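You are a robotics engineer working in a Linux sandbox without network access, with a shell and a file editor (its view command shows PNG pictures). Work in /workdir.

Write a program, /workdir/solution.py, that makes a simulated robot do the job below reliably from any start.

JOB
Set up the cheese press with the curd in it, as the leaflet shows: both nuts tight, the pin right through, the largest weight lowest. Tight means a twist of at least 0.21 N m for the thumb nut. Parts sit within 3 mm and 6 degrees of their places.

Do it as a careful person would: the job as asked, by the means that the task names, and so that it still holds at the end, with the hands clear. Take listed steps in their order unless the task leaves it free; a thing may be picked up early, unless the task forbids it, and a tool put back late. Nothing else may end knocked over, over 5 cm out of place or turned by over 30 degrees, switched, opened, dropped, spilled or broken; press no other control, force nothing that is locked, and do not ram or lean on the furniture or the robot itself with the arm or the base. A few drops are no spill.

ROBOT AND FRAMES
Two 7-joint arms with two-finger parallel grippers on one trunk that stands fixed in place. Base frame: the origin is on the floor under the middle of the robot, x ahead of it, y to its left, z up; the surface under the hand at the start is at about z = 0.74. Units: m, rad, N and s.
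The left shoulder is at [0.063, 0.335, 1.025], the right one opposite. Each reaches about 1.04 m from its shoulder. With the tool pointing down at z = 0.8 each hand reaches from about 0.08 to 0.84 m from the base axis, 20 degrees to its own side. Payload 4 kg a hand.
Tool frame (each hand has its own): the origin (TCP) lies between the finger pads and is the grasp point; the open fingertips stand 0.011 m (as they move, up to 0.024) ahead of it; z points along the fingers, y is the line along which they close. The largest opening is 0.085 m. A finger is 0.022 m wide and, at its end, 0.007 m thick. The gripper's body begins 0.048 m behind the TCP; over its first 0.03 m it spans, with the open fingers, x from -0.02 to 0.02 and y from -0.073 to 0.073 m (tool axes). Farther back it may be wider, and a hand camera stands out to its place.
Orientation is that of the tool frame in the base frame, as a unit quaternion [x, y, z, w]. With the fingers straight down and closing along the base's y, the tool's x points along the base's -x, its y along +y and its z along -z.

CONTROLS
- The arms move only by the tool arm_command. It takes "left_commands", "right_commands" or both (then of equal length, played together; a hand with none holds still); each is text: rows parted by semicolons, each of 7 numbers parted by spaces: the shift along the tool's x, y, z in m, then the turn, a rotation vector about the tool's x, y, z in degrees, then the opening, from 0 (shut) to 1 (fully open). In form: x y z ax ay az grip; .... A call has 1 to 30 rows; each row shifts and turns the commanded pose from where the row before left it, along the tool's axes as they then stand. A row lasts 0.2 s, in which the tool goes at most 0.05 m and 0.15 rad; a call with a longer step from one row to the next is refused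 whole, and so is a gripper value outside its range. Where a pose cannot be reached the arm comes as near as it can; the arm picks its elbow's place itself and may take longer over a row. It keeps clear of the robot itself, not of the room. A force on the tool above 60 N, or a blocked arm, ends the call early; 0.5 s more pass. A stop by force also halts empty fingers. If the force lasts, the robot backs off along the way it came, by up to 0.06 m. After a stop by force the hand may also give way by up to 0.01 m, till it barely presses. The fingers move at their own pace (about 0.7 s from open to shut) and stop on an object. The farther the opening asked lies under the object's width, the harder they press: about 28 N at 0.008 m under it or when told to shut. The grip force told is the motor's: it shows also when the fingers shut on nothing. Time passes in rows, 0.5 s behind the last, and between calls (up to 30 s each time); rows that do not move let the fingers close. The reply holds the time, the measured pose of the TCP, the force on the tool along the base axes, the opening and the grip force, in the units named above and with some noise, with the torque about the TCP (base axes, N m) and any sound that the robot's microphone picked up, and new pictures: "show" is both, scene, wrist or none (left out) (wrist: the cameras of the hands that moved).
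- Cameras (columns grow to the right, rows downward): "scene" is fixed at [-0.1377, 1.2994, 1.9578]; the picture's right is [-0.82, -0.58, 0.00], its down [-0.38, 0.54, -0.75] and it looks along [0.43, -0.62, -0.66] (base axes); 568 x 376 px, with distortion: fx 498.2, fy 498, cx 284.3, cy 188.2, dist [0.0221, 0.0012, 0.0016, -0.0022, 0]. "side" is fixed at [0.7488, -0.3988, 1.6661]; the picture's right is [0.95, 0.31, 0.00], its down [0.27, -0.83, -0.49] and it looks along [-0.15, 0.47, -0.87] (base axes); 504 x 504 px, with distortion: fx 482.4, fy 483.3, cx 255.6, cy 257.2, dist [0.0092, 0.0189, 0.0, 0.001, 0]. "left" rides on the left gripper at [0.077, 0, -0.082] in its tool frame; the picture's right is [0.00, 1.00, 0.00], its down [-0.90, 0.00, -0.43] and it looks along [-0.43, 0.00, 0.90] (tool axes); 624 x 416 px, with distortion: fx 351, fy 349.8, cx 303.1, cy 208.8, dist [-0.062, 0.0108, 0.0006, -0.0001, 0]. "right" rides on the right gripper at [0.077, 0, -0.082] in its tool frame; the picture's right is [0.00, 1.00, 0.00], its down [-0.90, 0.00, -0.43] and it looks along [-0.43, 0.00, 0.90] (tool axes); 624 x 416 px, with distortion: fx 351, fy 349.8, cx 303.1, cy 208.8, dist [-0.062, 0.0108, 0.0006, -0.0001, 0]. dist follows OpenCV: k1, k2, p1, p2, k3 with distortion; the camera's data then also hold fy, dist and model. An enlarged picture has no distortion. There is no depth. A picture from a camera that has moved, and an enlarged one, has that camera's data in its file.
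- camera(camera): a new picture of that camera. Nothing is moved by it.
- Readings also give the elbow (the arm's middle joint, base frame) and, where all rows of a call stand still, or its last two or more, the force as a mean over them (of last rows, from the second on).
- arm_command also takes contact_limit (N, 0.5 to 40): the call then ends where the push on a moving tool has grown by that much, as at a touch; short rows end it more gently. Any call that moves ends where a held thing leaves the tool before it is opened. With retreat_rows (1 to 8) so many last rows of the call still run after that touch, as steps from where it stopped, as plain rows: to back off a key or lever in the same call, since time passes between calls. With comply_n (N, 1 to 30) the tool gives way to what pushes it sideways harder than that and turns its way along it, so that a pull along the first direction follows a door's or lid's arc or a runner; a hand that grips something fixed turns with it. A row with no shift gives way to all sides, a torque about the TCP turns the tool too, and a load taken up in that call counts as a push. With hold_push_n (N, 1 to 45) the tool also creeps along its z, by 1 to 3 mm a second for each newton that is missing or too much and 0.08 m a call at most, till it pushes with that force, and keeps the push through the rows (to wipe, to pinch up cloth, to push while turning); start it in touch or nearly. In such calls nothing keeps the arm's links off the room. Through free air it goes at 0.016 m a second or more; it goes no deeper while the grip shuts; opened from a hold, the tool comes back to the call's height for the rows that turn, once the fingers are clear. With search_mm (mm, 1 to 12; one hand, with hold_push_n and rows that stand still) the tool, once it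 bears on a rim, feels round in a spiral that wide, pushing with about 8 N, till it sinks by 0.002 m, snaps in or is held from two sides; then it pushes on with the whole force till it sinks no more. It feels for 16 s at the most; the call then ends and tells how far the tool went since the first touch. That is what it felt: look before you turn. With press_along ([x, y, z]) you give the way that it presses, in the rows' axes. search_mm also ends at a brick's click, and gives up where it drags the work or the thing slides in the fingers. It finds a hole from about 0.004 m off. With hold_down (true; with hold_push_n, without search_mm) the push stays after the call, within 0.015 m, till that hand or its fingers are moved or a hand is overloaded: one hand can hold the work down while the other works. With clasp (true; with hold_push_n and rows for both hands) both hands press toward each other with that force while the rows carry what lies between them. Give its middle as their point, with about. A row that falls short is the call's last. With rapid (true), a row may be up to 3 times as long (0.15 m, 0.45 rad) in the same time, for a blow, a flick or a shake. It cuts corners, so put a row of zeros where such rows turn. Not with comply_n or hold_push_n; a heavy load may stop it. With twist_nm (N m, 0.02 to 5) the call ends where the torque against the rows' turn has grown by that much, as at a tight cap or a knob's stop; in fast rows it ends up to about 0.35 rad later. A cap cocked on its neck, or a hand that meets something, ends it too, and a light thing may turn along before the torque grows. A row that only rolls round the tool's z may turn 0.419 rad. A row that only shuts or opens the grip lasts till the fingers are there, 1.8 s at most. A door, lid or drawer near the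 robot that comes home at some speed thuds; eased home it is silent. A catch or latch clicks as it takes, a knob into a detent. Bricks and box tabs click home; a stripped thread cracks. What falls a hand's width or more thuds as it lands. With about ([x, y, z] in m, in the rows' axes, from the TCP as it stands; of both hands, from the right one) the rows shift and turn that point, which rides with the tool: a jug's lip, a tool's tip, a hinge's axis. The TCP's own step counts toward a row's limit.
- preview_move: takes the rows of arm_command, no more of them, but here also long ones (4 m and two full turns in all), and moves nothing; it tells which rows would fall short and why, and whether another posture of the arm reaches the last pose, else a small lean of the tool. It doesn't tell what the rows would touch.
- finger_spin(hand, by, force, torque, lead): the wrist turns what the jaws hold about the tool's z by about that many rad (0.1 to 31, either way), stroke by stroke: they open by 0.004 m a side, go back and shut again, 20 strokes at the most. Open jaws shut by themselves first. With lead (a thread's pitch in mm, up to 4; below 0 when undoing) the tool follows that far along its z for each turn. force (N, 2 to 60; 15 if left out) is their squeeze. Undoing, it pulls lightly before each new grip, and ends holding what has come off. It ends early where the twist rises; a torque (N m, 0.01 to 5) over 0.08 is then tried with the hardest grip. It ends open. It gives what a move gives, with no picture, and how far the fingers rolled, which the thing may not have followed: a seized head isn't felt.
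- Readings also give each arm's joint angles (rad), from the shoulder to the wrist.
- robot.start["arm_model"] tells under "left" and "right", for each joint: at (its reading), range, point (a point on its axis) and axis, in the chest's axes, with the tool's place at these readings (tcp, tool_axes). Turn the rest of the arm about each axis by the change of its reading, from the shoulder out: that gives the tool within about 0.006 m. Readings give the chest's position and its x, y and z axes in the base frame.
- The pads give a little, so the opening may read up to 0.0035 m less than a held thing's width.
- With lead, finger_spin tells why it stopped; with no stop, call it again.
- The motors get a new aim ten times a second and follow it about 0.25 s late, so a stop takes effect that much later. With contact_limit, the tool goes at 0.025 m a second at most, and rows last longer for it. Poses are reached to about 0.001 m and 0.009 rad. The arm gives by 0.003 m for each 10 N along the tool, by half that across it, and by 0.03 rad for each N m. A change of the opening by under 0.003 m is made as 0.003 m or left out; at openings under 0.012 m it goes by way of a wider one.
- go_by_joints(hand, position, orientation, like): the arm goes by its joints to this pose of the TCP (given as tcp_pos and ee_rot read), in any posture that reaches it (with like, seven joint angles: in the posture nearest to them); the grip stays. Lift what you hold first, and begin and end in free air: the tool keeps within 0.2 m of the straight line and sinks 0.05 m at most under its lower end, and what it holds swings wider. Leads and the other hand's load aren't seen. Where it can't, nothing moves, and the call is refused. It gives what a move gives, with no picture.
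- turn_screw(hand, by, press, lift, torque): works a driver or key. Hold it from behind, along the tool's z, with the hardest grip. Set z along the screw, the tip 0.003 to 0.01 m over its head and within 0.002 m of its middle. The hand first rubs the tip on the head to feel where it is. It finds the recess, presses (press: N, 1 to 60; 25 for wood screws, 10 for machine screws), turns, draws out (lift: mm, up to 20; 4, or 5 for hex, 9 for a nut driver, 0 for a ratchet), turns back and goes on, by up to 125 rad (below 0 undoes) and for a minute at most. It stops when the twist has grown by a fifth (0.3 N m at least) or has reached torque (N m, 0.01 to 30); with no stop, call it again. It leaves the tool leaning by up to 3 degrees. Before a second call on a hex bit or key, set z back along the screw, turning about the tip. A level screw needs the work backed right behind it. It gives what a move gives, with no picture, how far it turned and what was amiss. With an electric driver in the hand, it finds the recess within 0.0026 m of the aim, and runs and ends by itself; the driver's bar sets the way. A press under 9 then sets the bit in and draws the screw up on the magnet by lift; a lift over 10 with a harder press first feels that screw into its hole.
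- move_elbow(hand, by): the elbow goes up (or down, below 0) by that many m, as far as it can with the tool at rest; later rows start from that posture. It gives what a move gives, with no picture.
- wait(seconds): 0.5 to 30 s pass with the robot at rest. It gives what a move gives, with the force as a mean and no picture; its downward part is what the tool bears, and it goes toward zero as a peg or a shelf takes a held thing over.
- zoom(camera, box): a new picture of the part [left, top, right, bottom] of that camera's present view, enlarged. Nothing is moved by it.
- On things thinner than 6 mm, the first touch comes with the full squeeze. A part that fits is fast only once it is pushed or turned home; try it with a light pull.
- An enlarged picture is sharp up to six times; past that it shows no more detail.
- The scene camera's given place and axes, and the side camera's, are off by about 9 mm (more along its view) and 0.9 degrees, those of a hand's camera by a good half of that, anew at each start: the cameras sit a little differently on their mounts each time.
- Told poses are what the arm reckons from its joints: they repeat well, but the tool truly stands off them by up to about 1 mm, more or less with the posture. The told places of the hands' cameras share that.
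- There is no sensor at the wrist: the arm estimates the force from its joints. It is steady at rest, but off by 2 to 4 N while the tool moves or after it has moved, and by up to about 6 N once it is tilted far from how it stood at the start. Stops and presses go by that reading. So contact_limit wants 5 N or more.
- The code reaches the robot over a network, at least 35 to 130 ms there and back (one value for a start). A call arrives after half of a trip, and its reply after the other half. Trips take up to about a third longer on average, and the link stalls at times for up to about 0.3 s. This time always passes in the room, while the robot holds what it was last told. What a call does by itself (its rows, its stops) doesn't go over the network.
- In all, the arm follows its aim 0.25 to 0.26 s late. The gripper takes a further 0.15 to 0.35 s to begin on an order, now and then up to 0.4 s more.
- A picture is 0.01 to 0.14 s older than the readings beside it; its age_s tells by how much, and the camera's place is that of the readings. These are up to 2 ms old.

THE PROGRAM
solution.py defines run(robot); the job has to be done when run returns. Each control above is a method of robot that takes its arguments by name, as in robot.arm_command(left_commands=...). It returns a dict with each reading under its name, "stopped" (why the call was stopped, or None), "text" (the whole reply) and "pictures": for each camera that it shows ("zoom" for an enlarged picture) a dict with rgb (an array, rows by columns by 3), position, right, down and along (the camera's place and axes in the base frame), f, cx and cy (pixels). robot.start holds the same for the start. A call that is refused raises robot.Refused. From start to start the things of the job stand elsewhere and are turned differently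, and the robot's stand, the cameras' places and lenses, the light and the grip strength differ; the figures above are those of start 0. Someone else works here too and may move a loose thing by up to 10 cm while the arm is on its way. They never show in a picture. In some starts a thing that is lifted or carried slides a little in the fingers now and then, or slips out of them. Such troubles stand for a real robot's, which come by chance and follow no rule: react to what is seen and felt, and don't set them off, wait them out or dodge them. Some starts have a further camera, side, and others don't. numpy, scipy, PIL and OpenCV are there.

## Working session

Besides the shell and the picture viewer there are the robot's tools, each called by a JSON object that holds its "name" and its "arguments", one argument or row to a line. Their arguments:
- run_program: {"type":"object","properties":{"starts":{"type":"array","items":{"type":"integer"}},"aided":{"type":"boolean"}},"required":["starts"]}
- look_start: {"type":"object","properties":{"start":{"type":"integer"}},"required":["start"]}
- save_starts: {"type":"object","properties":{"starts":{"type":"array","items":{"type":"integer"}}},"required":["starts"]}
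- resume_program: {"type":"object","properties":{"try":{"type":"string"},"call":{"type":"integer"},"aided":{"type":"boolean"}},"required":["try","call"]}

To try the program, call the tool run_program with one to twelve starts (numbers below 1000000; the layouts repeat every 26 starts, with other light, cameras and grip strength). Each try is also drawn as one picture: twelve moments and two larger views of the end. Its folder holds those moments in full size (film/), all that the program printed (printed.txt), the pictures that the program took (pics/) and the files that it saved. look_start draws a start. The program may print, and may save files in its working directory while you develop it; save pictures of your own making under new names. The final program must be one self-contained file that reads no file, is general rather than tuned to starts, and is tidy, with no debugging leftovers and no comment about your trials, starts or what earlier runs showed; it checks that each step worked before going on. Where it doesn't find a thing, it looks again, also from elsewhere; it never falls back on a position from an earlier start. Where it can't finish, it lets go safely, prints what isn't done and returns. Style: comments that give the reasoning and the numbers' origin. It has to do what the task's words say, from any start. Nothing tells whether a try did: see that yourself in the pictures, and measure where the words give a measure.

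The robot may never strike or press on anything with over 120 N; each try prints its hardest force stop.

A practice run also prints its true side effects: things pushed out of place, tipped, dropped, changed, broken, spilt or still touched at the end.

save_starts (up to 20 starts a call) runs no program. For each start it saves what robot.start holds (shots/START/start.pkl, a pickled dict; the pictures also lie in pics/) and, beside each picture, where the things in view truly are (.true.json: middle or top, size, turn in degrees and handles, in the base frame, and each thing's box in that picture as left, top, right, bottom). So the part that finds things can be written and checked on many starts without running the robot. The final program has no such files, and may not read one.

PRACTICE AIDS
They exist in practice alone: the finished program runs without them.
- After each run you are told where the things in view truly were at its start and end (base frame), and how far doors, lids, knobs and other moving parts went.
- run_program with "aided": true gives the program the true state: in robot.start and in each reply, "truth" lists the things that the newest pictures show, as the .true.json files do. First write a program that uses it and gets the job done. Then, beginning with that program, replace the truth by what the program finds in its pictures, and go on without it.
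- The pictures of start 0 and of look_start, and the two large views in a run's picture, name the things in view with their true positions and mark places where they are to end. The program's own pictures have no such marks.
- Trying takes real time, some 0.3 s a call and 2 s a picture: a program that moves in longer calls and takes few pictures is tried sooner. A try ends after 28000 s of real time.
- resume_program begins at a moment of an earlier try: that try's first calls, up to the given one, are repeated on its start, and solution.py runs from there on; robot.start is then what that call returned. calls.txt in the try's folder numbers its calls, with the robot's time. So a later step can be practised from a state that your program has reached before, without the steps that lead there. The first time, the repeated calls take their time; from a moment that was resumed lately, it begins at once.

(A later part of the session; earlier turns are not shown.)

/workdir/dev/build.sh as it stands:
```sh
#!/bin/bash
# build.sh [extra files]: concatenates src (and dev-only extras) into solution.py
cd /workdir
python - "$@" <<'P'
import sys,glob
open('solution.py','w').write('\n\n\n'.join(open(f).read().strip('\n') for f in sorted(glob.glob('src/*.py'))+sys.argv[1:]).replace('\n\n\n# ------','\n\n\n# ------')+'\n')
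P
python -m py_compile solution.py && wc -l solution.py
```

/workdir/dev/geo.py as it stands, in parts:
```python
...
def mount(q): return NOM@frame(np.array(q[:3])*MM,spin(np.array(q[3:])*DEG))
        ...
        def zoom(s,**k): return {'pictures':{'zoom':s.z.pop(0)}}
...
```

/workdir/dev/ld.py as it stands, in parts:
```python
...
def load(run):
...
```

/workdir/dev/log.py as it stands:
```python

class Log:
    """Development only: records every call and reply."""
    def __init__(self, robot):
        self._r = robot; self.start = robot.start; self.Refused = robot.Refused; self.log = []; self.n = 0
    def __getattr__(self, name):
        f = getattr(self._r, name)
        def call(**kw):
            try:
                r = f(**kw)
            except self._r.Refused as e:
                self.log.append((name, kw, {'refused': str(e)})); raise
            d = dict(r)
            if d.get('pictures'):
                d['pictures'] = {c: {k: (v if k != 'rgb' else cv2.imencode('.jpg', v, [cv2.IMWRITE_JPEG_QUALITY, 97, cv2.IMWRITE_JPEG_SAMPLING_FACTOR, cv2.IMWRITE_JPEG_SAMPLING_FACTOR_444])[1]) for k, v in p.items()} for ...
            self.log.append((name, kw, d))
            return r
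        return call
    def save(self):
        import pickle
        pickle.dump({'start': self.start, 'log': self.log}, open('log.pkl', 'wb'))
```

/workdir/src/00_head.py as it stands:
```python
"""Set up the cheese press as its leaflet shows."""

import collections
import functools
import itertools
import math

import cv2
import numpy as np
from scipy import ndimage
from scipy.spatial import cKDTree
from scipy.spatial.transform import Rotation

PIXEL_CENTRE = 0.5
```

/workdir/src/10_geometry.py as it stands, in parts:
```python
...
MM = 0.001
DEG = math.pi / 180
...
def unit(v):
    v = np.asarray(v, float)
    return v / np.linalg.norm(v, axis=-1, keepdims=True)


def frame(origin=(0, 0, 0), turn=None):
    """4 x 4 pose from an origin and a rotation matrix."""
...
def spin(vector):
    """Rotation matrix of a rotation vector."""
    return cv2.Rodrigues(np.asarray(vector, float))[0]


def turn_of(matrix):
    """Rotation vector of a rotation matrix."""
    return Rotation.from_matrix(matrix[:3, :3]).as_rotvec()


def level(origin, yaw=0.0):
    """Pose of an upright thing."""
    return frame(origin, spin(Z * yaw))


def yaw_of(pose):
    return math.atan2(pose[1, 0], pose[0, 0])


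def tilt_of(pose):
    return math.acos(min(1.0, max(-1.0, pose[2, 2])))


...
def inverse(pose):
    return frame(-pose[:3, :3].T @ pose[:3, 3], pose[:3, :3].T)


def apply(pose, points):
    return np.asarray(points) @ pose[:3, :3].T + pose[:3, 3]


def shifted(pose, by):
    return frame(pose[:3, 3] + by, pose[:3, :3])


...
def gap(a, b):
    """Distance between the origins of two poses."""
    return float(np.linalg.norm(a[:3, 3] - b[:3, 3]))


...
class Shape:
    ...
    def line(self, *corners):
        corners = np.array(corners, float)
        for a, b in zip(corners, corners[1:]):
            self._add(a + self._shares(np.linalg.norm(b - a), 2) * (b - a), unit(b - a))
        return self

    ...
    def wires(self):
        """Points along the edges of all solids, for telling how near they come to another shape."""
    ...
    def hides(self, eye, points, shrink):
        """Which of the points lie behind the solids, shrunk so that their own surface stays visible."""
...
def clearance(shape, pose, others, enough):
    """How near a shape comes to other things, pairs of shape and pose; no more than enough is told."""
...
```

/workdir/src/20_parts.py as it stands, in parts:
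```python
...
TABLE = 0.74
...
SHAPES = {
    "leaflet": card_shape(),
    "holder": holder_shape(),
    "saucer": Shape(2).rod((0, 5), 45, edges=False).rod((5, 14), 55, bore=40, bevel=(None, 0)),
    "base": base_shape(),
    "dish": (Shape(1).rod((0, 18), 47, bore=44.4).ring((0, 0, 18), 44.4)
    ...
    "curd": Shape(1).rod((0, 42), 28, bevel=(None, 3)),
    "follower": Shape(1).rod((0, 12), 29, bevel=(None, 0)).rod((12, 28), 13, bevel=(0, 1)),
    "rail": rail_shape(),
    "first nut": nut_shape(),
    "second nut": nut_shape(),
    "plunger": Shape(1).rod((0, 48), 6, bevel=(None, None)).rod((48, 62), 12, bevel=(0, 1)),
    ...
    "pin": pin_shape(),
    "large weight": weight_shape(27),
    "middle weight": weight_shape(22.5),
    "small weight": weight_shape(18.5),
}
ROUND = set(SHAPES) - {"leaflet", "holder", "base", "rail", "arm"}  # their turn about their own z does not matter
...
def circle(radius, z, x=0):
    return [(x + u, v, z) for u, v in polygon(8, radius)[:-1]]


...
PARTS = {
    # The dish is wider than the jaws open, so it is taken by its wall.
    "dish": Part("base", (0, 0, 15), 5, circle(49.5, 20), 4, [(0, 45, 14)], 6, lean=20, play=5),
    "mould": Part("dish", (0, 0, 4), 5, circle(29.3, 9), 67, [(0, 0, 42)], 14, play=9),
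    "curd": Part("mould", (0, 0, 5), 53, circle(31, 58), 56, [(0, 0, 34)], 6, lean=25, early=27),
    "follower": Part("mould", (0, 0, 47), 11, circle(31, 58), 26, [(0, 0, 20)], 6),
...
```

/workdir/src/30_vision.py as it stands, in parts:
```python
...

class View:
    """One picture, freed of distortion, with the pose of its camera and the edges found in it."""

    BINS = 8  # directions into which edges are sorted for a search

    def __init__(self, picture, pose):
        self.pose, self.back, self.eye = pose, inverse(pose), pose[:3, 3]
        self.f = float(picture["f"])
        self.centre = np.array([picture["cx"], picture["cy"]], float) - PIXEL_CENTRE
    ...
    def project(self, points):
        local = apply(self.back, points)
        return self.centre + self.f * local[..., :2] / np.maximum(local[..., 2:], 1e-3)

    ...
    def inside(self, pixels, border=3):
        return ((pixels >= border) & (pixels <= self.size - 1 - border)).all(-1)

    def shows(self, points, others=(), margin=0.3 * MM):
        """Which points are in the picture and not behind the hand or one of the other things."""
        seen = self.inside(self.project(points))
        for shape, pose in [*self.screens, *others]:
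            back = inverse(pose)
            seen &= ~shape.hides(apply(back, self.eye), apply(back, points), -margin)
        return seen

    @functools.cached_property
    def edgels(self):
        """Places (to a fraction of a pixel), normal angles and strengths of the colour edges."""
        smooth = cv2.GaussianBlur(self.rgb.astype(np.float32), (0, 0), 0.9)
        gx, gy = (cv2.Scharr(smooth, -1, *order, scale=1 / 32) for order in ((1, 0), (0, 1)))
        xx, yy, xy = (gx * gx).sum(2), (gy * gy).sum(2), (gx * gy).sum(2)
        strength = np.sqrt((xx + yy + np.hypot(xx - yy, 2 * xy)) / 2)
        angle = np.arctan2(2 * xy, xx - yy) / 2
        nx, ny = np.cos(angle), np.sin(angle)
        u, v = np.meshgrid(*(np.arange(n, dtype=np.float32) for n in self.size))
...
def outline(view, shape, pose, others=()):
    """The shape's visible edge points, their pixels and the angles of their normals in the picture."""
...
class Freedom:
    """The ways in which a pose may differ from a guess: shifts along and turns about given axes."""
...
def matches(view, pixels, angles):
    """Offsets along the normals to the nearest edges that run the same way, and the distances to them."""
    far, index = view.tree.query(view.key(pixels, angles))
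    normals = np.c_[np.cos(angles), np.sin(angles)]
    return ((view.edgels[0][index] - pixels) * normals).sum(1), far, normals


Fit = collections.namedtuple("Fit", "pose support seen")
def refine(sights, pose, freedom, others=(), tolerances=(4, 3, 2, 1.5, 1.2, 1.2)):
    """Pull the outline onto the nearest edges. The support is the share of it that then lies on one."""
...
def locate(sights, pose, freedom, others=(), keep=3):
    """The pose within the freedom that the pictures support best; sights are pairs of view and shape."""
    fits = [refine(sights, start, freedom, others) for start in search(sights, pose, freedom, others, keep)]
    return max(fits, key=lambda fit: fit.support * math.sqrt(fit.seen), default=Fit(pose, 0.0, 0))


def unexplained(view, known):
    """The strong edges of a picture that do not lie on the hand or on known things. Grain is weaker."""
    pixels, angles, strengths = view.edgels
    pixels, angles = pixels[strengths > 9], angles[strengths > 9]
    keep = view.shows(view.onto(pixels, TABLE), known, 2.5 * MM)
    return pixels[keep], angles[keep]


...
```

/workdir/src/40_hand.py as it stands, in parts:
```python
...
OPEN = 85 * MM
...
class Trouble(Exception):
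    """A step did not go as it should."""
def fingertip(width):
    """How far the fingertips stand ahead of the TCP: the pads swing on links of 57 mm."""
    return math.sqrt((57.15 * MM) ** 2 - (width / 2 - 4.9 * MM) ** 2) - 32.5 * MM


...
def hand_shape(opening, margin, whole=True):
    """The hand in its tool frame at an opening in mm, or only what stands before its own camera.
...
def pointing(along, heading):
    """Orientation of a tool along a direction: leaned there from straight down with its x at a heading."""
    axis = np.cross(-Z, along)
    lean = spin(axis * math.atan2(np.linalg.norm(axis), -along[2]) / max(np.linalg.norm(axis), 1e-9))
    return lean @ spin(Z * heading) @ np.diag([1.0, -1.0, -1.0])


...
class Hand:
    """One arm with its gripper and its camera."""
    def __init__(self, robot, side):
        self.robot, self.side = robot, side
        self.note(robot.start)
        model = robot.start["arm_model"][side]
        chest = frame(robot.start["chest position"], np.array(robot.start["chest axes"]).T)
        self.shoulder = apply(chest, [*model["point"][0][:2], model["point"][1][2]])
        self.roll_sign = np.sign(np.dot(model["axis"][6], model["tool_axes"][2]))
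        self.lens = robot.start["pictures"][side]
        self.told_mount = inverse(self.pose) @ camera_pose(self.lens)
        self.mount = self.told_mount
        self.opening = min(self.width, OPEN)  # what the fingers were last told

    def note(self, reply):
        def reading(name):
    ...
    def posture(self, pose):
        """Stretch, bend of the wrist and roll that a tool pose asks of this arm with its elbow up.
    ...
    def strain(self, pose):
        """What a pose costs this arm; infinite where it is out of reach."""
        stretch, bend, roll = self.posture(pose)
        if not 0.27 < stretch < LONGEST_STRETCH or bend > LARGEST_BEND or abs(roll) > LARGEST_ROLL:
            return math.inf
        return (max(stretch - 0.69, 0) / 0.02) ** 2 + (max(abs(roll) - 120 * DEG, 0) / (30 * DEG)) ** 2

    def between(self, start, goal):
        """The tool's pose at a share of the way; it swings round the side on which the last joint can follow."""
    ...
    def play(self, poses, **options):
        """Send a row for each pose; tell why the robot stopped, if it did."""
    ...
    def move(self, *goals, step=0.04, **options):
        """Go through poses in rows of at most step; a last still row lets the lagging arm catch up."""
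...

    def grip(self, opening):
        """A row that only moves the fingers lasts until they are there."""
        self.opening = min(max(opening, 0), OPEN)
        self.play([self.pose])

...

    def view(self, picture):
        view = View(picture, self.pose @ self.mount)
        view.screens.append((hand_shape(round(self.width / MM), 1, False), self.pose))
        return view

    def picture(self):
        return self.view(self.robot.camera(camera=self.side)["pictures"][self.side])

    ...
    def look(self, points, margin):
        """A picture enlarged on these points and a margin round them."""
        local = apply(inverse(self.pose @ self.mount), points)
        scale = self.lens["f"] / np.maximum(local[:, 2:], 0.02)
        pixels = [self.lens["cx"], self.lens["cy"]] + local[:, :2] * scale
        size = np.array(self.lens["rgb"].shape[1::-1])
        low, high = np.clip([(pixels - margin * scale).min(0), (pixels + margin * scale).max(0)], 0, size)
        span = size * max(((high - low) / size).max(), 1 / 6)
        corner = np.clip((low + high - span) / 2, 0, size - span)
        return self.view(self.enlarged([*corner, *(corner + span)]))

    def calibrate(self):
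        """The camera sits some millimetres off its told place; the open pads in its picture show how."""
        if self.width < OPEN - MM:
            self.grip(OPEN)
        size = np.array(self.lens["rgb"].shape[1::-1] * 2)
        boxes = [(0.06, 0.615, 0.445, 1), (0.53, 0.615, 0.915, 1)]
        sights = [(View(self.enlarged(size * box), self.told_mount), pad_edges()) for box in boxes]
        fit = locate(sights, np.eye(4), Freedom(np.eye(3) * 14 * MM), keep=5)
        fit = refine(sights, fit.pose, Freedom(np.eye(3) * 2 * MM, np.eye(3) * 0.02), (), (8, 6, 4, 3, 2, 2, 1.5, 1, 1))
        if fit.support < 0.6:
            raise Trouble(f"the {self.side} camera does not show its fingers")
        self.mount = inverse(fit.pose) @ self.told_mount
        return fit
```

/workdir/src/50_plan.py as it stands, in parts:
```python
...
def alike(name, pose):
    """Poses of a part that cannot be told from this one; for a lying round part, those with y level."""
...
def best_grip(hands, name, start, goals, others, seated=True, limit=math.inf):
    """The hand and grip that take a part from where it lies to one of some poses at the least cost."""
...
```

```bash
cd /workdir; python - <<'E'
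s=open('/workdir/src/20_parts.py').read()
s=s.replace("67, [(0, 0, 42)], 14, play=9)","67, [(0, 0, 43), (0, 0, 51)], 8, play=7)")
open('/workdir/src/20_parts.py','w').write(s)
s=open('/workdir/src/30_vision.py').read()
a=s.index('    def shows('); b=s.index('    @functools.cached_property\n    def edgels')
s=s[:a]+'''    def shows(self, points, others=(), margin=0.3 * MM):
        """Which points are in the picture and not behind the hand or one of the other things."""
        return self.inside(self.project(points)) & in_sight(self.eye, points, [*self.screens, *others], margin)

'''+s[b:]
s=s.replace('''class View:''','''def in_sight(eye, points, things, margin):
    """Which points are not hidden from an eye by things that are thickened by a margin."""
    seen = np.ones(len(points), bool)
    rays = unit(points - eye)
    for shape, pose in things:
        toward = apply(pose, shape.middle) - eye
        near = seen & (np.linalg.norm(np.cross(rays, toward), axis=1) < np.linalg.norm(shape.half) + 3 * MM)
        if near.any():
            back = inverse(pose)
            seen[near] = ~shape.hides(apply(back, eye), apply(back, points[near]), -margin)
    return seen


class View:''')
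open('/workdir/src/30_vision.py','w').write(s)
s=open('/workdir/src/40_hand.py').read()
s=s.replace('''        self.opening = min(self.width, OPEN)  # what the fingers were last told
''','''        self.opening = min(self.width, OPEN)  # what the fingers were last told
        self.load = None  # shape and pose in the tool frame of what they hold
''')
s=s.replace('''    def grip(self, opening):''','''    def settle(self, goal, within=0.35 * MM):
        """Friction leaves the joints up to a millimetre short; asking again for the rest makes that up."""
        for _ in range(3):
            if gap(self.pose, goal) < within and np.linalg.norm(turn_of(inverse(self.pose) @ goal)) < 0.25 * DEG:
                break
            self.move(goal)

    def grip(self, opening):''')
a=s.index('    def view(self, picture):'); b=s.index('    def picture(self):')
s=s[:a]+'''    def fingers(self):
        return hand_shape(round(self.width / MM), 1, False)

    def view(self, picture):
        view = View(picture, self.pose @ self.mount)
        view.screens.append((self.fingers(), self.pose))
        return view

    def pixels(self, tool, points):
        """Where points would show in the plain picture from a tool pose, and their pixels per metre."""
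        local = apply(inverse(tool @ self.mount), points)
        scale = self.lens["f"] / np.maximum(local[:, 2:], 0.02)
        return [self.lens["cx"], self.lens["cy"]] + local[:, :2] * scale, scale

'''+s[b:]
s=s.replace('''        local = apply(inverse(self.pose @ self.mount), points)
        scale = self.lens["f"] / np.maximum(local[:, 2:], 0.02)
        pixels = [self.lens["cx"], self.lens["cy"]] + local[:, :2] * scale
        size = np.array(self.lens["rgb"].shape[1::-1])
        low, high''','''        pixels, scale = self.pixels(self.pose, points)
        size = self.picture_size
        low, high''')
s=s.replace('''        size = np.array(self.lens["rgb"].shape[1::-1] * 2)
''','''        size = np.tile(self.picture_size, 2)
''')
s=s.replace('''        self.told_mount =''','''        self.picture_size = np.array(self.lens["rgb"].shape[1::-1])
        self.told_mount =''')
open('/workdir/src/40_hand.py','w').write(s)
E
cat > src/60_bench.py <<'E'
# ---------------------------------------------------------------- the bench

AREA = ((0.28, -0.7), (1.15, 0.75))  # what of the table the arms can reach or come near
# Large things are sought first, since their edges would mislead the search for small ones.
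SOUGHT = ["base", "leaflet", "rail", "arm", "dish", "mould", "saucer", "curd", "follower", "holder", "large weight",
          "middle weight", "plunger", "first nut", "second nut", "small weight", "pin"]
OBSTACLES = {"leaflet", "holder", "saucer"}


def resting(name, turn=None, floor=TABLE):
    """The pose of a thing that lies turned on a level floor."""
    pose = frame(turn=turn)
    return shifted(pose, Z * (floor - apply(pose, SHAPES[name].wires)[:, 2].min()))


def lying(slope=0):
    """The turn that lays a round thing on its side, with its z rising by a slope in degrees."""
    return spin(Y * (90 - slope) * DEG)


def rests(name):
    """The ways in which a thing may be lying at the start."""
    if name == "leaflet":
        return [frame(Z * (TABLE + 11 * MM), spin(-Y * 55 * DEG))]
    if name == "curd":
        return [resting(name, floor=TABLE + 5 * MM)]  # on its saucer
    if name == "pin":  # on the table, leaning on its holder, or in its cradle
        return [resting(name, lying()), resting(name, lying(20)), resting(name, lying(), TABLE + 12.5 * MM)]
    return [resting(name)]


def upright(pose):
    return abs(pose[2, 2]) > 0.995


def sliding(name, pose, shift, turn):
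    """The freedom of a thing that stands on something level; one that lies or leans may also rise and dip."""
    shifts, turns = [X * shift, Y * shift], [] if name in ROUND and upright(pose) else [Z * turn]
    if name in PARTS and not upright(pose):
        shifts.append(Z * 3 * MM)
        turns.append(unit(np.cross(Z, pose[:3, 2])) * 6 * DEG)
    return Freedom(shifts, turns, SHAPES[name].middle)


class Bench:
    """The hands and what they know of the things on the table."""

    def __init__(self, robot):
        self.hands = [Hand(robot, side) for side in ("left", "right")]
        self.poses = {}  # of all things that are not in a hand

    def others(self, *but):
        return [(SHAPES[name], pose) for name, pose in self.poses.items() if name not in but]

    # ------------------------------------------------------------ getting about

    def room(self, hand, tool, enough):
        """How near the hand and its load would come to anything."""
        others = [TABLE_TOP, *self.others()]
        least = clearance(hand_shape(round(hand.width / MM), 0), tool, others, enough)
        return min(least, clearance(hand.load[0], tool @ hand.load[1], others, enough)) if hand.load else least

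    def travel(self, hand, goal):
        """Go to a pose straight up, across and straight down, no higher than it takes to pass everything."""
        margin = 18 * MM
        at, angle = hand.between(hand.pose, goal)
        count = math.ceil(max(gap(hand.pose, goal) / 0.02, angle / 0.1, 1))
        poses, lifts = [at(k / count) for k in range(count + 1)], np.zeros(count + 1)
        for k, pose in enumerate(poses):
            while (room := self.room(hand, shifted(pose, Z * lifts[k]), margin)) < margin:
                lifts[k] += max(margin - room, 8 * MM)
        lifts = ndimage.maximum_filter1d(lifts, 3)
        for a, b in itertools.combinations(range(count + 1), 2):  # no dips between two heights
            lifts[a:b + 1] = np.maximum(lifts[a:b + 1], np.linspace(lifts[a], lifts[b], b - a + 1))
        way = [shifted(pose, Z * lift) for pose, lift in zip(poses, lifts)]
        stopped = hand.move(way[0], *way[:1] * bool(lifts[0]), *way[1:-1][::-1][1::2][::-1], way[-1], goal, step=0.048)
        if stopped or gap(hand.pose, goal) > 6 * MM:
            raise Trouble(f"the {hand.side} hand did not get through: {stopped or hand.reply['text'][-300:]}")

    def park(self, hand):
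        side = np.sign(hand.shoulder[1])
        goal = frame(hand.shoulder + (0.26, side * 0.23, 0.03), pointing(-Z, side * 0.4))
        if gap(hand.pose, goal) > 0.02:
            self.travel(hand, goal)

    def use(self, hand):
        """One arm works at a time."""
        for other in self.hands:
            if other is not hand:
                self.park(other)

    def vantage(self, hand, tool, marks):
        """A pose, turned like a tool pose, from which the camera sees most of some points close up."""
        best, best_score = None, -math.inf
        for distance, pitch, side in itertools.product((0.165, 0.2, 0.25, 0.3), (19, 10, 28), (0, -14, 14)):
            ray = unit([-math.tan(pitch * DEG), math.tan(side * DEG), 1])
            pose = frame(marks.mean(0) - tool[:3, :3] @ (hand.mount[:3, 3] + distance * ray), tool[:3, :3])
            handicap = distance + abs(pitch - 19) / 300 + abs(side) / 300
            if 1 - handicap < best_score or hand.strain(pose) == math.inf:
                continue
            screens = [*self.others(), (hand.fingers(), pose), *([(hand.load[0], pose @ hand.load[1])] if hand.load else [])]
            pixels = hand.pixels(pose, marks)[0]
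            seen = in_sight(apply(pose, hand.mount[:3, 3]), marks + 3 * MM * Z, screens, MM)
            score = np.mean(seen & ((pixels > 20) & (pixels < hand.picture_size - 20)).all(1)) - handicap
            if score > best_score and self.room(hand, pose, 20 * MM) >= 20 * MM:
                best, best_score = pose, score
        if best is None:
            raise Trouble(f"the {hand.side} camera has no place to look from")
        return best

    # ------------------------------------------------------------ finding things

    def overhead(self, hand, x, y, height):
        """A picture taken straight down from over a place."""
        self.use(hand)
        camera = frame((x, y, TABLE + height), np.c_[-Y, -X, -Z])
        self.travel(hand, camera @ inverse(hand.mount))
        return hand.picture()

    def find(self, name, views, ways, area=AREA):
        """The best fit of a thing to the pictures, among the given ways of lying."""
        shape, known = SHAPES[name], self.others(name, "saucer")
        edges = [(view, *unexplained(view, known)) for view in views]
        fits = []
        for rest in ways:
            for guess in votes(edges, shape, rest, area, name in ROUND and upright(rest), 5):
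                freedom = sliding(name, guess, 8 * MM, 3 * DEG)
                pose = locate([(view, shape) for view in views], guess, freedom, known, 1).pose
                # Pictures from far apart disagree by a millimetre or two, so each is scored by itself.
                scores = [refine([(view, shape)], pose, Freedom([X * MM, Y * MM]), known, (2, 1.5, 1.2)) for view in views]
                seen = sum(score.seen for score in scores)
                fits.append(Fit(pose, sum(score.support * score.seen for score in scores) / (seen + 60), seen))
        return max(fits, key=lambda fit: fit.support, default=Fit(None, 0.0, 0))

    def survey(self):
        """Eight pictures from 0.44 m up cover the table so that each place shows in several."""
        views = []
        for hand in self.hands:
            side = np.sign(hand.shoulder[1])
            views += [self.overhead(hand, x, side * y + 0.03, 0.44)
                      for x, y in ((0.5, 0.43), (0.73, 0.43), (0.73, 0.14), (0.5, 0.14))]
        for name in SOUGHT:
            fit = self.find(name, views, rests(name))
            trace("survey", name, fit)
            if fit.support > 0.4:
                self.poses[name] = fit.pose

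    def measure(self, name, view, shift, turn=5 * DEG, extra=()):
        """Correct a thing's pose by a close picture; tell whether it is seen there."""
        pose = self.poses[name]
        fit = locate([(view, SHAPES[name])], pose, sliding(name, pose, shift, turn), [*self.others(name), *extra])
        trace("measure", name, fit, pose, view, [*self.others(name), *extra])
        if fit.support > 0.5 and fit.seen > 25:
            self.poses[name] = fit.pose
        return self.poses[name] is fit.pose
E
cat > src/70_job.py <<'E'
# ---------------------------------------------------------------- the job

def seat_of(bench, name):
    part = PARTS[name]
    return bench.poses[part.on] @ part.seat


def keep_turn(name, pose, like):
    """The pose among those that look the same which is turned most like another."""
    if name not in ROUND:
        return pose
    change = pose[:3, :3].T @ like[:3, :3]
    return pose @ level(0, math.atan2(change[1, 0] - change[0, 1], change[0, 0] + change[1, 1]))


def plan(bench, name):
    """The grip for a part's next move, and whether that move ends on its seat."""
    start, goals = bench.poses[name], alike(name, seat_of(bench, name))
    others = [TABLE_TOP, *bench.others(name)]
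    direct = best_grip(bench.hands, name, start, goals, others)
    best, limit = direct, direct.cost - 5  # setting it down on the way has to be worth the trouble
    if limit > 0:
        for stop in stops(bench, name):
            onward = best_grip(bench.hands, name, stop, goals, others, True, limit)
            if onward.hand:
                first = best_grip(bench.hands, name, start, alike(name, stop), others, False, limit - onward.cost)
                if first.hand:
                    best, limit = first, first.cost + onward.cost
    if not best.hand:
        raise Trouble(f"neither hand can get at the {name}")
    return best, best is direct


def stops(bench, name):
    """Free places on the table, in the middle of the arms' reach, where a part can be set down."""
    shape, others = SHAPES[name], bench.others(name)
    rest = resting(name, lying() if name == "pin" else None)
    rest = shifted(rest, -apply(rest, shape.middle) * [1, 1, 0])
    middle = np.array([0.5, bench.poses["base"][1, 3]])
    places = sorted(itertools.product(np.arange(0.4, 0.66, 0.02), np.arange(-0.3, 0.42, 0.02)),
                    key=lambda place: np.linalg.norm(place - middle))
    for yaw in [0] if name in ROUND and upright(rest) else np.arange(12) * 30 * DEG:
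        for place in places:
            pose = level([*place, 0], yaw) @ rest
            if (bench.table.find_simplex(apply(pose, shape.wires[::5])[:, :2]) >= 0).all() \
                    and clearance(shape, pose, others, 30 * MM) >= 30 * MM:
                yield pose
                break


def in_hand(hand, name, view, others):
    """Measure how a part lies between the pads; it can slide along them and swing about the closing line."""
    shape, held = hand.load
    tool = hand.pose
    pivot = apply(inverse(held), Z * (fingertip(hand.width) - 5 * MM))
    x, y, z = tool[:3, :3].T
    slight = Freedom([x * MM, y * MM, z * MM], [y * DEG, x * DEG], pivot)
    wide = Freedom([x * 8 * MM, z * 8 * MM], [y * 14 * DEG], pivot)
    fit = refine([(view, shape)], tool @ held, slight, others, (8, 6, 4, 3, 2, 1.5, 1.2))
    slid = refine([(view, shape)], locate([(view, shape)], tool @ held, wide, others).pose, slight, others)
    fit = slid if slid.support > fit.support + 0.03 else fit
    trace("held", name, fit, tool @ held, view, others, tool)
    if fit.support < 0.4:
        raise Trouble(f"the {name} is not seen between the fingers")
    hand.load = (shape, inverse(tool) @ fit.pose)


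def pick(bench, name, grip):
    hand, part, shape = grip.hand, PARTS[name], SHAPES[name]

    def tool():
        return keep_turn(name, bench.poses[name], grip.take) @ inverse(grip.held)

    def look(shift):
        if not bench.measure(name, hand.look(apply(bench.poses[name], shape.wires[::5]), shift), shift):
            raise Trouble(f"the {name} is not where it was")

    bench.use(hand)
    hand.grip(part.opening)
    top = shape.wires[apply(bench.poses[name], shape.wires)[:, 2] > apply(bench.poses[name], shape.middle)[2]]
    bench.travel(hand, bench.vantage(hand, tool(), apply(bench.poses[name], top[::7])))
    look(10 * MM)
    above = 22 * MM
    while bench.room(hand, shifted(tool(), above * Z), 12 * MM) < 12 * MM and above < 60 * MM:
        above += 4 * MM
    bench.travel(hand, shifted(tool(), above * Z))
    look(4 * MM)
    stopped = hand.move(shifted(tool(), (above - 6 * MM) * Z), tool(), step=4 * MM, contact_limit=7)
    if stopped:
        hand.move(shifted(hand.pose, above * Z))
        raise Trouble(f"the fingers met something beside the {name}")
    hand.settle(tool(), 0.6 * MM)
    trace("at", name, hand, tool())
    held = inverse(hand.pose) @ keep_turn(name, bench.poses[name], grip.take)
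    held[1, 3] = grip.held[1, 3]  # the pads centre it
    hand.grip(part.width - (3 if name == "curd" else 12) * MM)
    trace("shut", name, hand, tool())
    if not -5 * MM < hand.width - part.width < 2.5 * MM:
        hand.grip(part.opening)
        raise Trouble(f"the fingers did not close on the {name}")
    hand.load = (shape, held)
    del bench.poses[name]
    if hand.move(shifted(hand.pose, 25 * MM * Z), step=8 * MM):
        raise Trouble(f"the {name} did not come up")


def let_go(bench, name, hand):
    bench.poses[name] = hand.pose @ hand.load[1]
    hand.load = None
    hand.grip(PARTS[name].opening)


def slide_in(hand, goal, way):
    """Go on to a pose with care, slowest at first and at last; tell how far short of it a touch came."""
    length = (goal[:3, 3] - hand.pose[:3, 3]) @ way
    left, poses = length, []
    while left > 0:
        left = max(left - (2 * MM if length - left < 9 * MM or left < 7 * MM else 5 * MM), 0)
        poses.append(shifted(goal, -left * way))
    hand.play(poses + [goal], contact_limit=7)
    return (goal[:3, 3] - hand.pose[:3, 3]) @ way


def set_down(bench, name, grip):
    hand = grip.hand
    bench.travel(hand, shifted(grip.put, 25 * MM * Z) @ inverse(hand.load[1]))
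    in_hand(hand, name, hand.look(apply(hand.pose @ hand.load[1], hand.load[0].wires[::5]), 8 * MM), bench.others())
    slide_in(hand, shifted(grip.put, -MM * Z) @ inverse(hand.load[1]), -Z)
    let_go(bench, name, hand)
    bench.poses[name] = grip.put


def put_in(bench, name, grip):
    hand, part = grip.hand, PARTS[name]

    def seat():
        return keep_turn(name, seat_of(bench, name), grip.put)

    def way():
        return seat()[:3, :3] @ part.way

    def tool(back):
        return shifted(seat(), -back * way()) @ inverse(hand.load[1])

    def look(shift):
        marks = apply(bench.poses[part.on], part.marks)
        carried = apply(hand.pose @ hand.load[1], hand.load[0].wires[::5])
        view = hand.look(np.vstack([marks, carried]), 8 * MM)
        in_hand(hand, name, view, bench.others())
        if shift and not bench.measure(part.on, view, shift, 2 * DEG, [(hand.load[0], hand.pose @ hand.load[1])]):
            raise Trouble(f"the {part.on} is not where it was")

    bench.travel(hand, bench.vantage(hand, tool(0), apply(bench.poses[part.on], part.marks)))
    look(5 * MM)
    bench.travel(hand, tool(part.depth + 12 * MM))
    look(0)
    hand.move(tool(part.depth + 4 * MM), step=4 * MM)
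    hand.settle(tool(part.depth + 4 * MM))
    trace("over", name, hand, tool(part.depth + 4 * MM))
    if "nut" in name:
        return screw_on(bench, name, hand, tool)
    goal = tool(part.early or -1 * MM)
    short = slide_in(hand, goal, way())
    trace("in", name, hand, goal, short)
    if short > 3 * MM:
        raise Trouble(f"the {name} stuck {short / MM:.0f} mm short of its seat")
    let_go(bench, name, hand)
    bench.poses[name] = seat()


def check(bench, name, hand):
    shape = SHAPES[name]
    hand.move(shifted(hand.pose, 45 * MM * Z), step=0.015)
    view = hand.look(apply(bench.poses[name], shape.wires[::5]), 8 * MM)
    if not bench.measure(name, view, 3 * MM, 2 * DEG):
        print(name, "not seen on its seat")


def assemble(bench, name):
    for _ in range(3):
        grip, direct = plan(bench, name)
        trace("plan", name, grip, direct)
        pick(bench, name, grip)
        if direct:
            put_in(bench, name, grip)
            return check(bench, name, grip.hand)
        set_down(bench, name, grip)


def begin(robot):
    bench = Bench(robot)
    for hand in bench.hands:
        hand.calibrate()
        hand.move(shifted(hand.pose, 0.06 * Z))
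    bench.survey()
    bench.table = Delaunay(np.vstack([apply(pose, shape.wires)[:, :2] for shape, pose in bench.others()]))
    return bench
E
sed -i 's/from scipy.spatial import cKDTree/from scipy.spatial import Delaunay, cKDTree/' src/00_head.py
cat > dev/trace.py <<'E'
_T = {'n': 0, 'robot': None}
def trace(kind, name, *a):
    f1 = lambda v: '[' + ' '.join(f'{x:.1f}' for x in v) + ']'
    R = _T['robot']; pre = f"#{len(R.log)} {kind} {name}:"
    if kind == 'survey':
        f = a[0]; print(pre, f'{f.support:.2f} {f.seen}', f1(f.pose[:3, 3] / MM), f'yaw {yaw_of(f.pose) / DEG:.0f} tilt {tilt_of(f.pose) / DEG:.0f}')
    elif kind in ('measure', 'held'):
        f, guess, view, others = a[:4]; B = a[4][:3, :3].T if kind == 'held' else np.eye(3); c = SHAPES[name].middle
        print(pre, f'{f.support:.2f} {f.seen}', f1(B @ (apply(f.pose, c) - apply(guess, c)) / MM), f1(B @ turn_of(f.pose @ inverse(guess)) / DEG), f'z {f.pose[2, 3] / MM - 740:.1f} tilt {tilt_of(f.pose) / DEG:.1f}')
        im = view.rgb[:, :, ::-1].copy(); _, px, an = outline(view, SHAPES[name], f.pose, others)
        if len(px) and len(view.edgels[0]):
            off, far, _ = matches(view, px, an)
            for (x, y), d, o in zip(px, far, off):
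                cv2.circle(im, (int(x * 16), int(y * 16)), 16, (0, 255, 0) if d < 4 and abs(o) < 1.5 else (255, 0, 255), -1, cv2.LINE_AA, 4)
        cv2.putText(im, f'{pre} {f.support:.2f}', (4, 16), 0, .55, (0, 0, 255), 2)
        _T['n'] += 1; cv2.imwrite(f"t{_T['n']:03d}_{len(R.log)}_{kind}_{name.replace(' ', '')}.jpg", im)
    elif kind == 'plan':
        g = a[0]; T = g.put @ inverse(g.held); K = g.take @ inverse(g.held)
        print(pre, g.hand.side, 'direct' if a[1] else 'relay', f'cost {g.cost:.1f} lean {math.acos(min(1, -T[2, 2])) / DEG:.0f}', 'take', f1(np.array(g.hand.posture(K)) / [MM, DEG, DEG]), 'put', f1(np.array(g.hand.posture(T)) / [MM, DEG, DEG]))
    else:
        h, goal = a[:2]
        print(pre, f"t {h.reply['time']:.0f} off", f1((h.pose - goal)[:3, 3] / MM), f1(turn_of(h.pose @ inverse(goal)) / DEG), 'F', f1(h.force), f'w {h.width / MM:.1f} sq {h.squeeze:.0f}', h.reply['stopped'] or '', *[f'{x / MM:.1f}' for x in a[2:]])
E
cat > dev/x_job.py <<'E'
def screw_on(bench, name, hand, tool):
    raise Trouble('nut')

def run(robot):
    robot = _T['robot'] = Log(robot)
    try:
        bench = begin(robot)
        for name in PARTS:
            assemble(bench, name)
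    except Trouble as e:
        print('TROUBLE', e)
    finally:
        import pickle
        pickle.dump((bench.poses, [(h.mount, h.load and h.load[1]) for h in bench.hands]), open('state.pkl', 'wb'))
        robot.save()
E
dev/build.sh dev/log.py dev/trace.py dev/x_job.py
```

```text
1405 solution.py
```

{"name": "run_program", "arguments": {
  "starts": [19]
}}

```text
start 19: the program ran to its end; ended at 153 s after 85 calls; force stops 0; side effects: none; picture: runs/013_start19/film.png
truly, at the start (base frame, m): cheese press base middle [0.591, 0.068, 0.812], turned -89.0 degrees; whey dish middle [0.43, 0.298, 0.749], turned -109.0 degrees; cheese mould middle [0.508, 0.432, 0.769], turned -152.0 degrees; round of curd middle [0.646, 0.33, 0.766], turned -88.0 degrees; wooden follower middle [0.725, 0.497, 0.754], turned 39.0 degrees; head rail middle [0.421, 0.078, 0.772], turned -86.0 degrees; press plunger middle [0.722, 0.068, 0.771], turned 133.0 degrees; press arm middle [0.48, 0.047, 0.769], turned -90.0 degrees; pivot pin middle [0.723, -0.26, 0.747], turned 88.0 degrees; large iron weight middle [0.594, -0.369, 0.746], turned -68.0 degrees; middle iron weight middle [0.558, -0.239, 0.746], turned -150.0 degrees; small iron weight middle [0.469, -0.288, 0.746], turned 111.0 degrees; thumb nut middle [0.359, 0.079, 0.747], turned -35.0 degrees; thumb nut middle [0.571, -0.131, 0.747], turned -126.0 degrees; curd saucer middle [0.646, 0.33, 0.747], turned -88.0 degrees; pin holder middle [0.652, -0.21, 0.753], turned -90.0 degrees
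truly, at the end (base frame, m): cheese press base middle [0.591, 0.068, 0.812], turned -89.0 degrees; whey dish middle [0.591, 0.087, 0.764], turned -155.0 degrees; cheese mould middle [0.59, 0.086, 0.788], turned 164.0 degrees; round of curd middle [0.645, 0.329, 0.766], turned -86.0 degrees; wooden follower middle [0.725, 0.497, 0.754], turned 39.0 degrees; head rail middle [0.421, 0.078, 0.772], turned -86.0 degrees; press plunger middle [0.722, 0.068, 0.771], turned 133.0 degrees; press arm middle [0.48, 0.047, 0.769], turned -90.0 degrees; pivot pin middle [0.723, -0.26, 0.747], turned 88.0 degrees; large iron weight middle [0.594, -0.369, 0.746], turned -68.0 degrees; middle iron weight middle [0.558, -0.239, 0.746], turned -150.0 degrees; small iron weight middle [0.469, -0.288, 0.746], turned 111.0 degrees; thumb nut middle [0.359, 0.079, 0.747], turned -35.0 degrees; thumb nut middle [0.571, -0.131, 0.747], turned -126.0 degrees; pin holder middle [0.652, -0.21, 0.753], turned -90.0 degrees; curd saucer middle [0.646, 0.33, 0.747], turned -88.0 degrees
[569.6 -130.8 740.0] yaw 0 tilt 0
#26 survey second nut: 0.66 458 [359.2 79.7 740.0] yaw 0 tilt 0
#26 survey small weight: 0.67 725 [468.6 -288.5 740.0] yaw 0 tilt 0
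#26 survey pin: 0.50 1242 [734.1 -259.5 748.4] yaw 178 tilt 89
#26 plan dish: left direct cost 0.6 lean 0 take [406.0 27.9 45.2] put [627.7 59.8 66.4]
#30 measure dish: 0.65 1045 [0.2 -0.6 0.0] [0.0 0.0 0.0] z 0.0 tilt 0.0
#32 measure dish: 0.62 846 [-0.4 0.1 0.0] [0.0 0.0 0.0] z 0.0 tilt 0.0
#34 at dish: t 82 off [-0.4 -0.2 -0.3] [-0.0 -0.1 -0.1] F [0.4 -0.9 1.2] w 14.0 sq 0 
#35 shut dish: t 83 off [-0.6 0.1 -0.3] [0.1 0.1 0.3] F [-0.2 -1.0 1.1] w 4.3 sq 19 
#38 held dish: 0.82 715 [-0.6 -0.0 0.4] [0.2 1.3 0.0] z 81.9 tilt 1.3
#38 measure base: 0.89 353 [0.9 -0.5 0.0] [0.0 0.0 -0.1] z 0.0 tilt 0.0
#40 held dish: 0.86 616 [-0.0 -0.0 0.1] [0.2 -0.1 -0.0] z 31.4 tilt 0.2
#44 over dish: t 95 off [0.3 0.6 0.1] [0.0 0.1 -0.2] F [-1.1 -1.0 -1.4] w 4.3 sq 19 
#45 in dish: t 97 off [0.1 -0.4 0.9] [-0.2 0.2 -0.2] F [-0.8 -0.1 3.5] w 4.3 sq 19  0.9
#48 measure dish: 0.76 652 [0.3 -0.5 0.0] [0.0 0.0 0.0] z 15.0 tilt 0.0
#48 plan mould: left direct cost 0.0 lean 0 take [466.0 37.8 28.0] put [591.9 56.3 34.5]
#51 measure mould: 0.88 781 [-0.3 -0.6 0.0] [0.0 0.0 0.0] z 0.0 tilt 0.0
#53 measure mould: 0.75 796 [-0.1 -0.1 0.0] [0.0 0.0 0.0] z 0.0 tilt 0.0
#57 at mould: t 113 off [-0.2 -0.8 0.1] [0.0 0.0 -0.1] F [0.8 -0.6 1.2] w 81.1 sq 0 
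#58 shut mould: t 114 off [-0.1 -0.8 0.0] [0.0 0.0 -0.1] F [0.8 -0.5 1.2] w 66.7 sq 22 
#61 held mould: 0.75 448 [-0.1 -0.0 -0.5] [-0.1 -0.0 -0.0] z 122.5 tilt 0.2
#61 measure dish: 0.90 761 [-0.1 -0.7 0.0] [0.0 0.0 0.0] z 15.0 tilt 0.0
#63 held mould: 0.73 439 [0.1 -0.0 -0.6] [0.3 0.0 0.0] z 36.6 tilt 0.1
#67 over mould: t 126 off [-0.4 0.5 0.6] [-0.0 -0.1 -0.1] F [-0.3 -0.7 0.1] w 66.7 sq 22 
#68 in mould: t 128 off [-0.4 0.0 1.9] [-0.0 -0.1 -0.1] F [-0.7 0.0 5.7] w 66.7 sq 21  1.9
#71 measure mould: 0.80 708 [-0.3 0.2 0.0] [0.0 0.0 0.0] z 19.0 tilt 0.0
#71 plan curd: left direct cost 0.0 lean 0 take [591.4 54.5 -104.9] put [591.8 56.4 -100.5]
#75 measure curd: 0.88 315 [0.0 -0.3 0.0] [0.0 0.0 0.0] z 5.0 tilt 0.0
#77 measure curd: 0.83 316 [-0.2 -0.1 0.0] [0.0 0.0 0.0] z 5.0 tilt 0.0
#81 at curd: t 147 off [-0.4 -0.2 0.4] [0.1 0.1 -0.0] F [1.0 0.8 1.0] w 72.2 sq 0 
#82 shut curd: t 148 off [-0.3 0.1 -0.7] [0.2 0.0 -0.0] F [1.1 0.9 1.3] w 53.4 sq 1 
#85 held curd: 0.09 226 [-14.0 -0.2 0.5] [0.1 -11.9 -0.0] z 132.6 tilt 12.1
TROUBLE the curd is not seen between the fingers
```

```bash
cd /workdir; sed -n 78,84p runs/013_start19/calls.txt | cut -c1-200; cat > solution.py <<'E'
import os
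def run(robot):
    print(os.getcwd(), os.path.exists('/workdir/runs/013_start19/state.pkl'), [k for k in robot.start if 'arm' in k or 'pic' in k], list(robot.start['pictures']))
    for w in (55,52,49):
        r=robot.arm_command(left_commands=f"0 0 0 0 0 0 {w/85}")
        r2=robot.wait(seconds=1)
        print(w, r['left_gripper_width'], r['left_grasp_force'], r2['left_gripper_width'], r2['left_grasp_force'])
    r=robot.arm_command(left_commands=";".join([f"0 0 -0.004 0 0 0 {w/85}"]*4))
    print(r['text'])
    robot.zoom(camera='left',box=[150,150,465,360])
E
```

```text
78 143.9 s arm_command
79 144.8 s arm_command
80 145.8 s arm_command
81 146.7 s arm_command
82 147.8 s arm_command
83 149.4 s arm_command
84 152.9 s arm_command
```

{"name": "resume_program", "arguments": {
  "try": "013_start19",
  "call": 81
}}

```text
start 19: the program ran to its end; ended at 157 s after 8 calls; force stops 0; side effects: curd round is still touched; picture: runs/014_start19/film.png
truly, at the start (base frame, m): cheese press base middle [0.591, 0.068, 0.812], turned -89.0 degrees; whey dish middle [0.43, 0.298, 0.749], turned -109.0 degrees; cheese mould middle [0.508, 0.432, 0.769], turned -152.0 degrees; round of curd middle [0.646, 0.33, 0.766], turned -88.0 degrees; wooden follower middle [0.725, 0.497, 0.754], turned 39.0 degrees; head rail middle [0.421, 0.078, 0.772], turned -86.0 degrees; press plunger middle [0.722, 0.068, 0.771], turned 133.0 degrees; press arm middle [0.48, 0.047, 0.769], turned -90.0 degrees; pivot pin middle [0.723, -0.26, 0.747], turned 88.0 degrees; large iron weight middle [0.594, -0.369, 0.746], turned -68.0 degrees; middle iron weight middle [0.558, -0.239, 0.746], turned -150.0 degrees; small iron weight middle [0.469, -0.288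, 0.746], turned 111.0 degrees; thumb nut middle [0.359, 0.079, 0.747], turned -35.0 degrees; thumb nut middle [0.571, -0.131, 0.747], turned -126.0 degrees; curd saucer middle [0.646, 0.33, 0.747], turned -88.0 degrees; pin holder middle [0.652, -0.21, 0.753], turned -90.0 degrees
truly, at the end (base frame, m): cheese press base middle [0.591, 0.068, 0.812], turned -89.0 degrees; whey dish middle [0.591, 0.087, 0.764], turned -155.0 degrees; cheese mould middle [0.59, 0.086, 0.788], turned 164.0 degrees; round of curd middle [0.646, 0.33, 0.781], turned -86.0 degrees; wooden follower middle [0.725, 0.497, 0.754], turned 39.0 degrees; head rail middle [0.421, 0.078, 0.772], turned -86.0 degrees; press plunger middle [0.722, 0.068, 0.771], turned 133.0 degrees; press arm middle [0.48, 0.047, 0.769], turned -90.0 degrees; pivot pin middle [0.723, -0.26, 0.747], turned 88.0 degrees; large iron weight middle [0.594, -0.369, 0.746], turned -68.0 degrees; middle iron weight middle [0.558, -0.239, 0.746], turned -150.0 degrees; small iron weight middle [0.469, -0.288, 0.746], turned 111.0 degrees; thumb nut middle [0.359, 0.079, 0.747], turned -35.0 degrees; thumb nut middle [0.571, -0.131, 0.747], turned -126.0 degrees; curd saucer middle [0.646, 0.33, 0.747], turned -88.0 degrees; leaflet middle [0.874, 0.086, 0.873], turned -93.0 degrees
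/workdir/runs/014_start19 True ['pictures', 'arm_model'] []
55 0.0554 0.4 0.0554 0.4
52 0.053 2.5 0.0523 1.1
49 0.0445 10.6 0.0589 0.4
time: 157.3
left_tcp_pos: [0.646, 0.3306, 0.8085]
left_ee_rot: [0.609, 0.793, 0.0, -0.001]
left_ft_force: [0.3, -0.6, -2.6]
left_wrist_torque: [0.03, -0.03, -0.07]
left_gripper_width: 0.0495
left_grasp_force: 1.9
left_joint angles: [0.267, 0.923, 0.536, 1.293, -0.485, 1.054, -1.499]
left_elbow: [0.3871, 0.247, 1.276]
right_tcp_pos: [0.3223, -0.5608, 1.0547]
right_ee_rot: [0.981, -0.195, -0.002, 0.0]
right_ft_force: [1.4, 0.5, 0.2]
right_wrist_torque: [-0.07, 0.2, -0.14]
right_gripper_width: 0.085
right_grasp_force: 0.1
right_joint angles: [-0.148, 0.113, 0.654, 1.731, -0.07, 1.325, 0.424]
right_elbow: [0.1099, -0.344, 1.442]
left joints allow a turn about the tool's z of: [5.411, -1.745]
chest position: [0.0001, -0.0003, 1.0248]
chest axes: [[1.0, 0.0, 0.0], [0.0, 1.0, 0.0], [0.0, 0.0, 1.0]]
```

```bash
cd /workdir; ls runs/014_start19 runs/014_start19/pics; cat > solution.py <<'E'
def run(robot):
    for w in (56,53,50,47):
        r=robot.arm_command(left_commands=f"0 0 0 0 0 0 {w/85}")
        o=[r]+[robot.wait(seconds=0.5) for k in range(6)]
        print(w, ' '.join(f"{x['left_gripper_width']*1000:.1f}/{x['left_grasp_force']:.1f}" for x in o))
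    r=robot.arm_command(left_commands=";".join([f"0 0 -0.004 0 0 0 {w/85}"]*4))
    o=[r]+[robot.wait(seconds=0.5) for k in range(6)]
    print(w, ' '.join(f"{x['left_gripper_width']*1000:.1f}/{x['left_grasp_force']:.1f}" for x in o))
    robot.zoom(camera='left',box=[150,150,465,360])
    r=robot.arm_command(left_commands=";".join([f"0 0 0.004 0 0 0 {w/85}"]*4))
    r=robot.arm_command(left_commands=f"0 0 0 0 0 0 {72/85}")
    r=robot.arm_command(left_commands=f"0 0 -0.04 0 0 0 {72/85}")
    robot.zoom(camera='left',box=[150,100,465,310])
E
```

```text
runs/014_start19:
calls.txt
film
film.png
pics
printed.txt
solution.py

runs/014_start19/pics:
109_zoom.json
109_zoom.png
```

{"name": "resume_program", "arguments": {
  "try": "013_start19",
  "call": 81
}}

```text
start 19: the program ran to its end; ended at 187 s after 40 calls; force stops 0; side effects: none; picture: runs/015_start19/film.png
truly, at the start (base frame, m): cheese press base middle [0.591, 0.068, 0.812], turned -89.0 degrees; whey dish middle [0.43, 0.298, 0.749], turned -109.0 degrees; cheese mould middle [0.508, 0.432, 0.769], turned -152.0 degrees; round of curd middle [0.646, 0.33, 0.766], turned -88.0 degrees; wooden follower middle [0.725, 0.497, 0.754], turned 39.0 degrees; head rail middle [0.421, 0.078, 0.772], turned -86.0 degrees; press plunger middle [0.722, 0.068, 0.771], turned 133.0 degrees; press arm middle [0.48, 0.047, 0.769], turned -90.0 degrees; pivot pin middle [0.723, -0.26, 0.747], turned 88.0 degrees; large iron weight middle [0.594, -0.369, 0.746], turned -68.0 degrees; middle iron weight middle [0.558, -0.239, 0.746], turned -150.0 degrees; small iron weight middle [0.469, -0.288, 0.746], turned 111.0 degrees; thumb nut middle [0.359, 0.079, 0.747], turned -35.0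 degrees; thumb nut middle [0.571, -0.131, 0.747], turned -126.0 degrees; curd saucer middle [0.646, 0.33, 0.747], turned -88.0 degrees; pin holder middle [0.652, -0.21, 0.753], turned -90.0 degrees
truly, at the end (base frame, m): cheese press base middle [0.591, 0.068, 0.812], turned -89.0 degrees; whey dish middle [0.591, 0.087, 0.764], turned -155.0 degrees; cheese mould middle [0.59, 0.086, 0.788], turned 164.0 degrees; round of curd middle [0.646, 0.329, 0.766], turned -87.0 degrees; wooden follower middle [0.725, 0.497, 0.754], turned 39.0 degrees; head rail middle [0.421, 0.078, 0.772], turned -86.0 degrees; press plunger middle [0.722, 0.068, 0.771], turned 133.0 degrees; press arm middle [0.48, 0.047, 0.769], turned -90.0 degrees; pivot pin middle [0.723, -0.26, 0.747], turned 88.0 degrees; large iron weight middle [0.594, -0.369, 0.746], turned -68.0 degrees; middle iron weight middle [0.558, -0.239, 0.746], turned -150.0 degrees; small iron weight middle [0.469, -0.288, 0.746], turned 111.0 degrees; thumb nut middle [0.359, 0.079, 0.747], turned -35.0 degrees; thumb nut middle [0.571, -0.131, 0.747], turned -126.0 degrees; curd saucer middle [0.646, 0.33, 0.747], turned -88.0 degrees; leaflet middle [0.874, 0.086, 0.873], turned -93.0 degrees
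56 56.2/0.1 56.2/0.1 56.2/0.0 56.2/0.1 56.2/0.0 56.2/0.0 56.2/0.0
53 53.4/1.5 53.4/1.0 53.4/1.0 53.4/0.6 53.4/1.1 53.4/0.7 53.4/0.9
50 50.7/2.8 50.7/2.5 50.7/2.0 50.7/2.2 50.7/2.2 50.7/2.5 50.7/2.5
47 48.0/4.7 46.8/0.1 48.8/3.9 48.8/3.4 48.8/3.3 48.8/3.2 48.8/3.1
47 48.4/4.0 48.4/3.2 48.4/3.4 48.4/3.3 48.4/3.2 48.4/3.2 48.4/3.7
```

```bash
cd /workdir; python - <<'E'
import cv2,glob,numpy as np
f=sorted(glob.glob('runs/015_start19/pics/*.png'))+sorted(glob.glob('runs/013_start19/t*.jpg'))[:7]
print(f)
a=[cv2.resize(cv2.imread(x),(624,416)) for x in f]
cv2.imwrite('dev/v.png',np.vstack([np.hstack(a[i:i+3]) for i in (0,3,6)]))
E
```

```text
['runs/015_start19/pics/140_zoom.png', 'runs/015_start19/pics/144_zoom.png', 'runs/013_start19/t001_30_measure_dish.jpg', 'runs/013_start19/t002_32_measure_dish.jpg', 'runs/013_start19/t003_38_held_dish.jpg', 'runs/013_start19/t004_38_measure_base.jpg', 'runs/013_start19/t005_40_held_dish.jpg', 'runs/013_start19/t006_48_measure_dish.jpg', 'runs/013_start19/t007_51_measure_mould.jpg']
```

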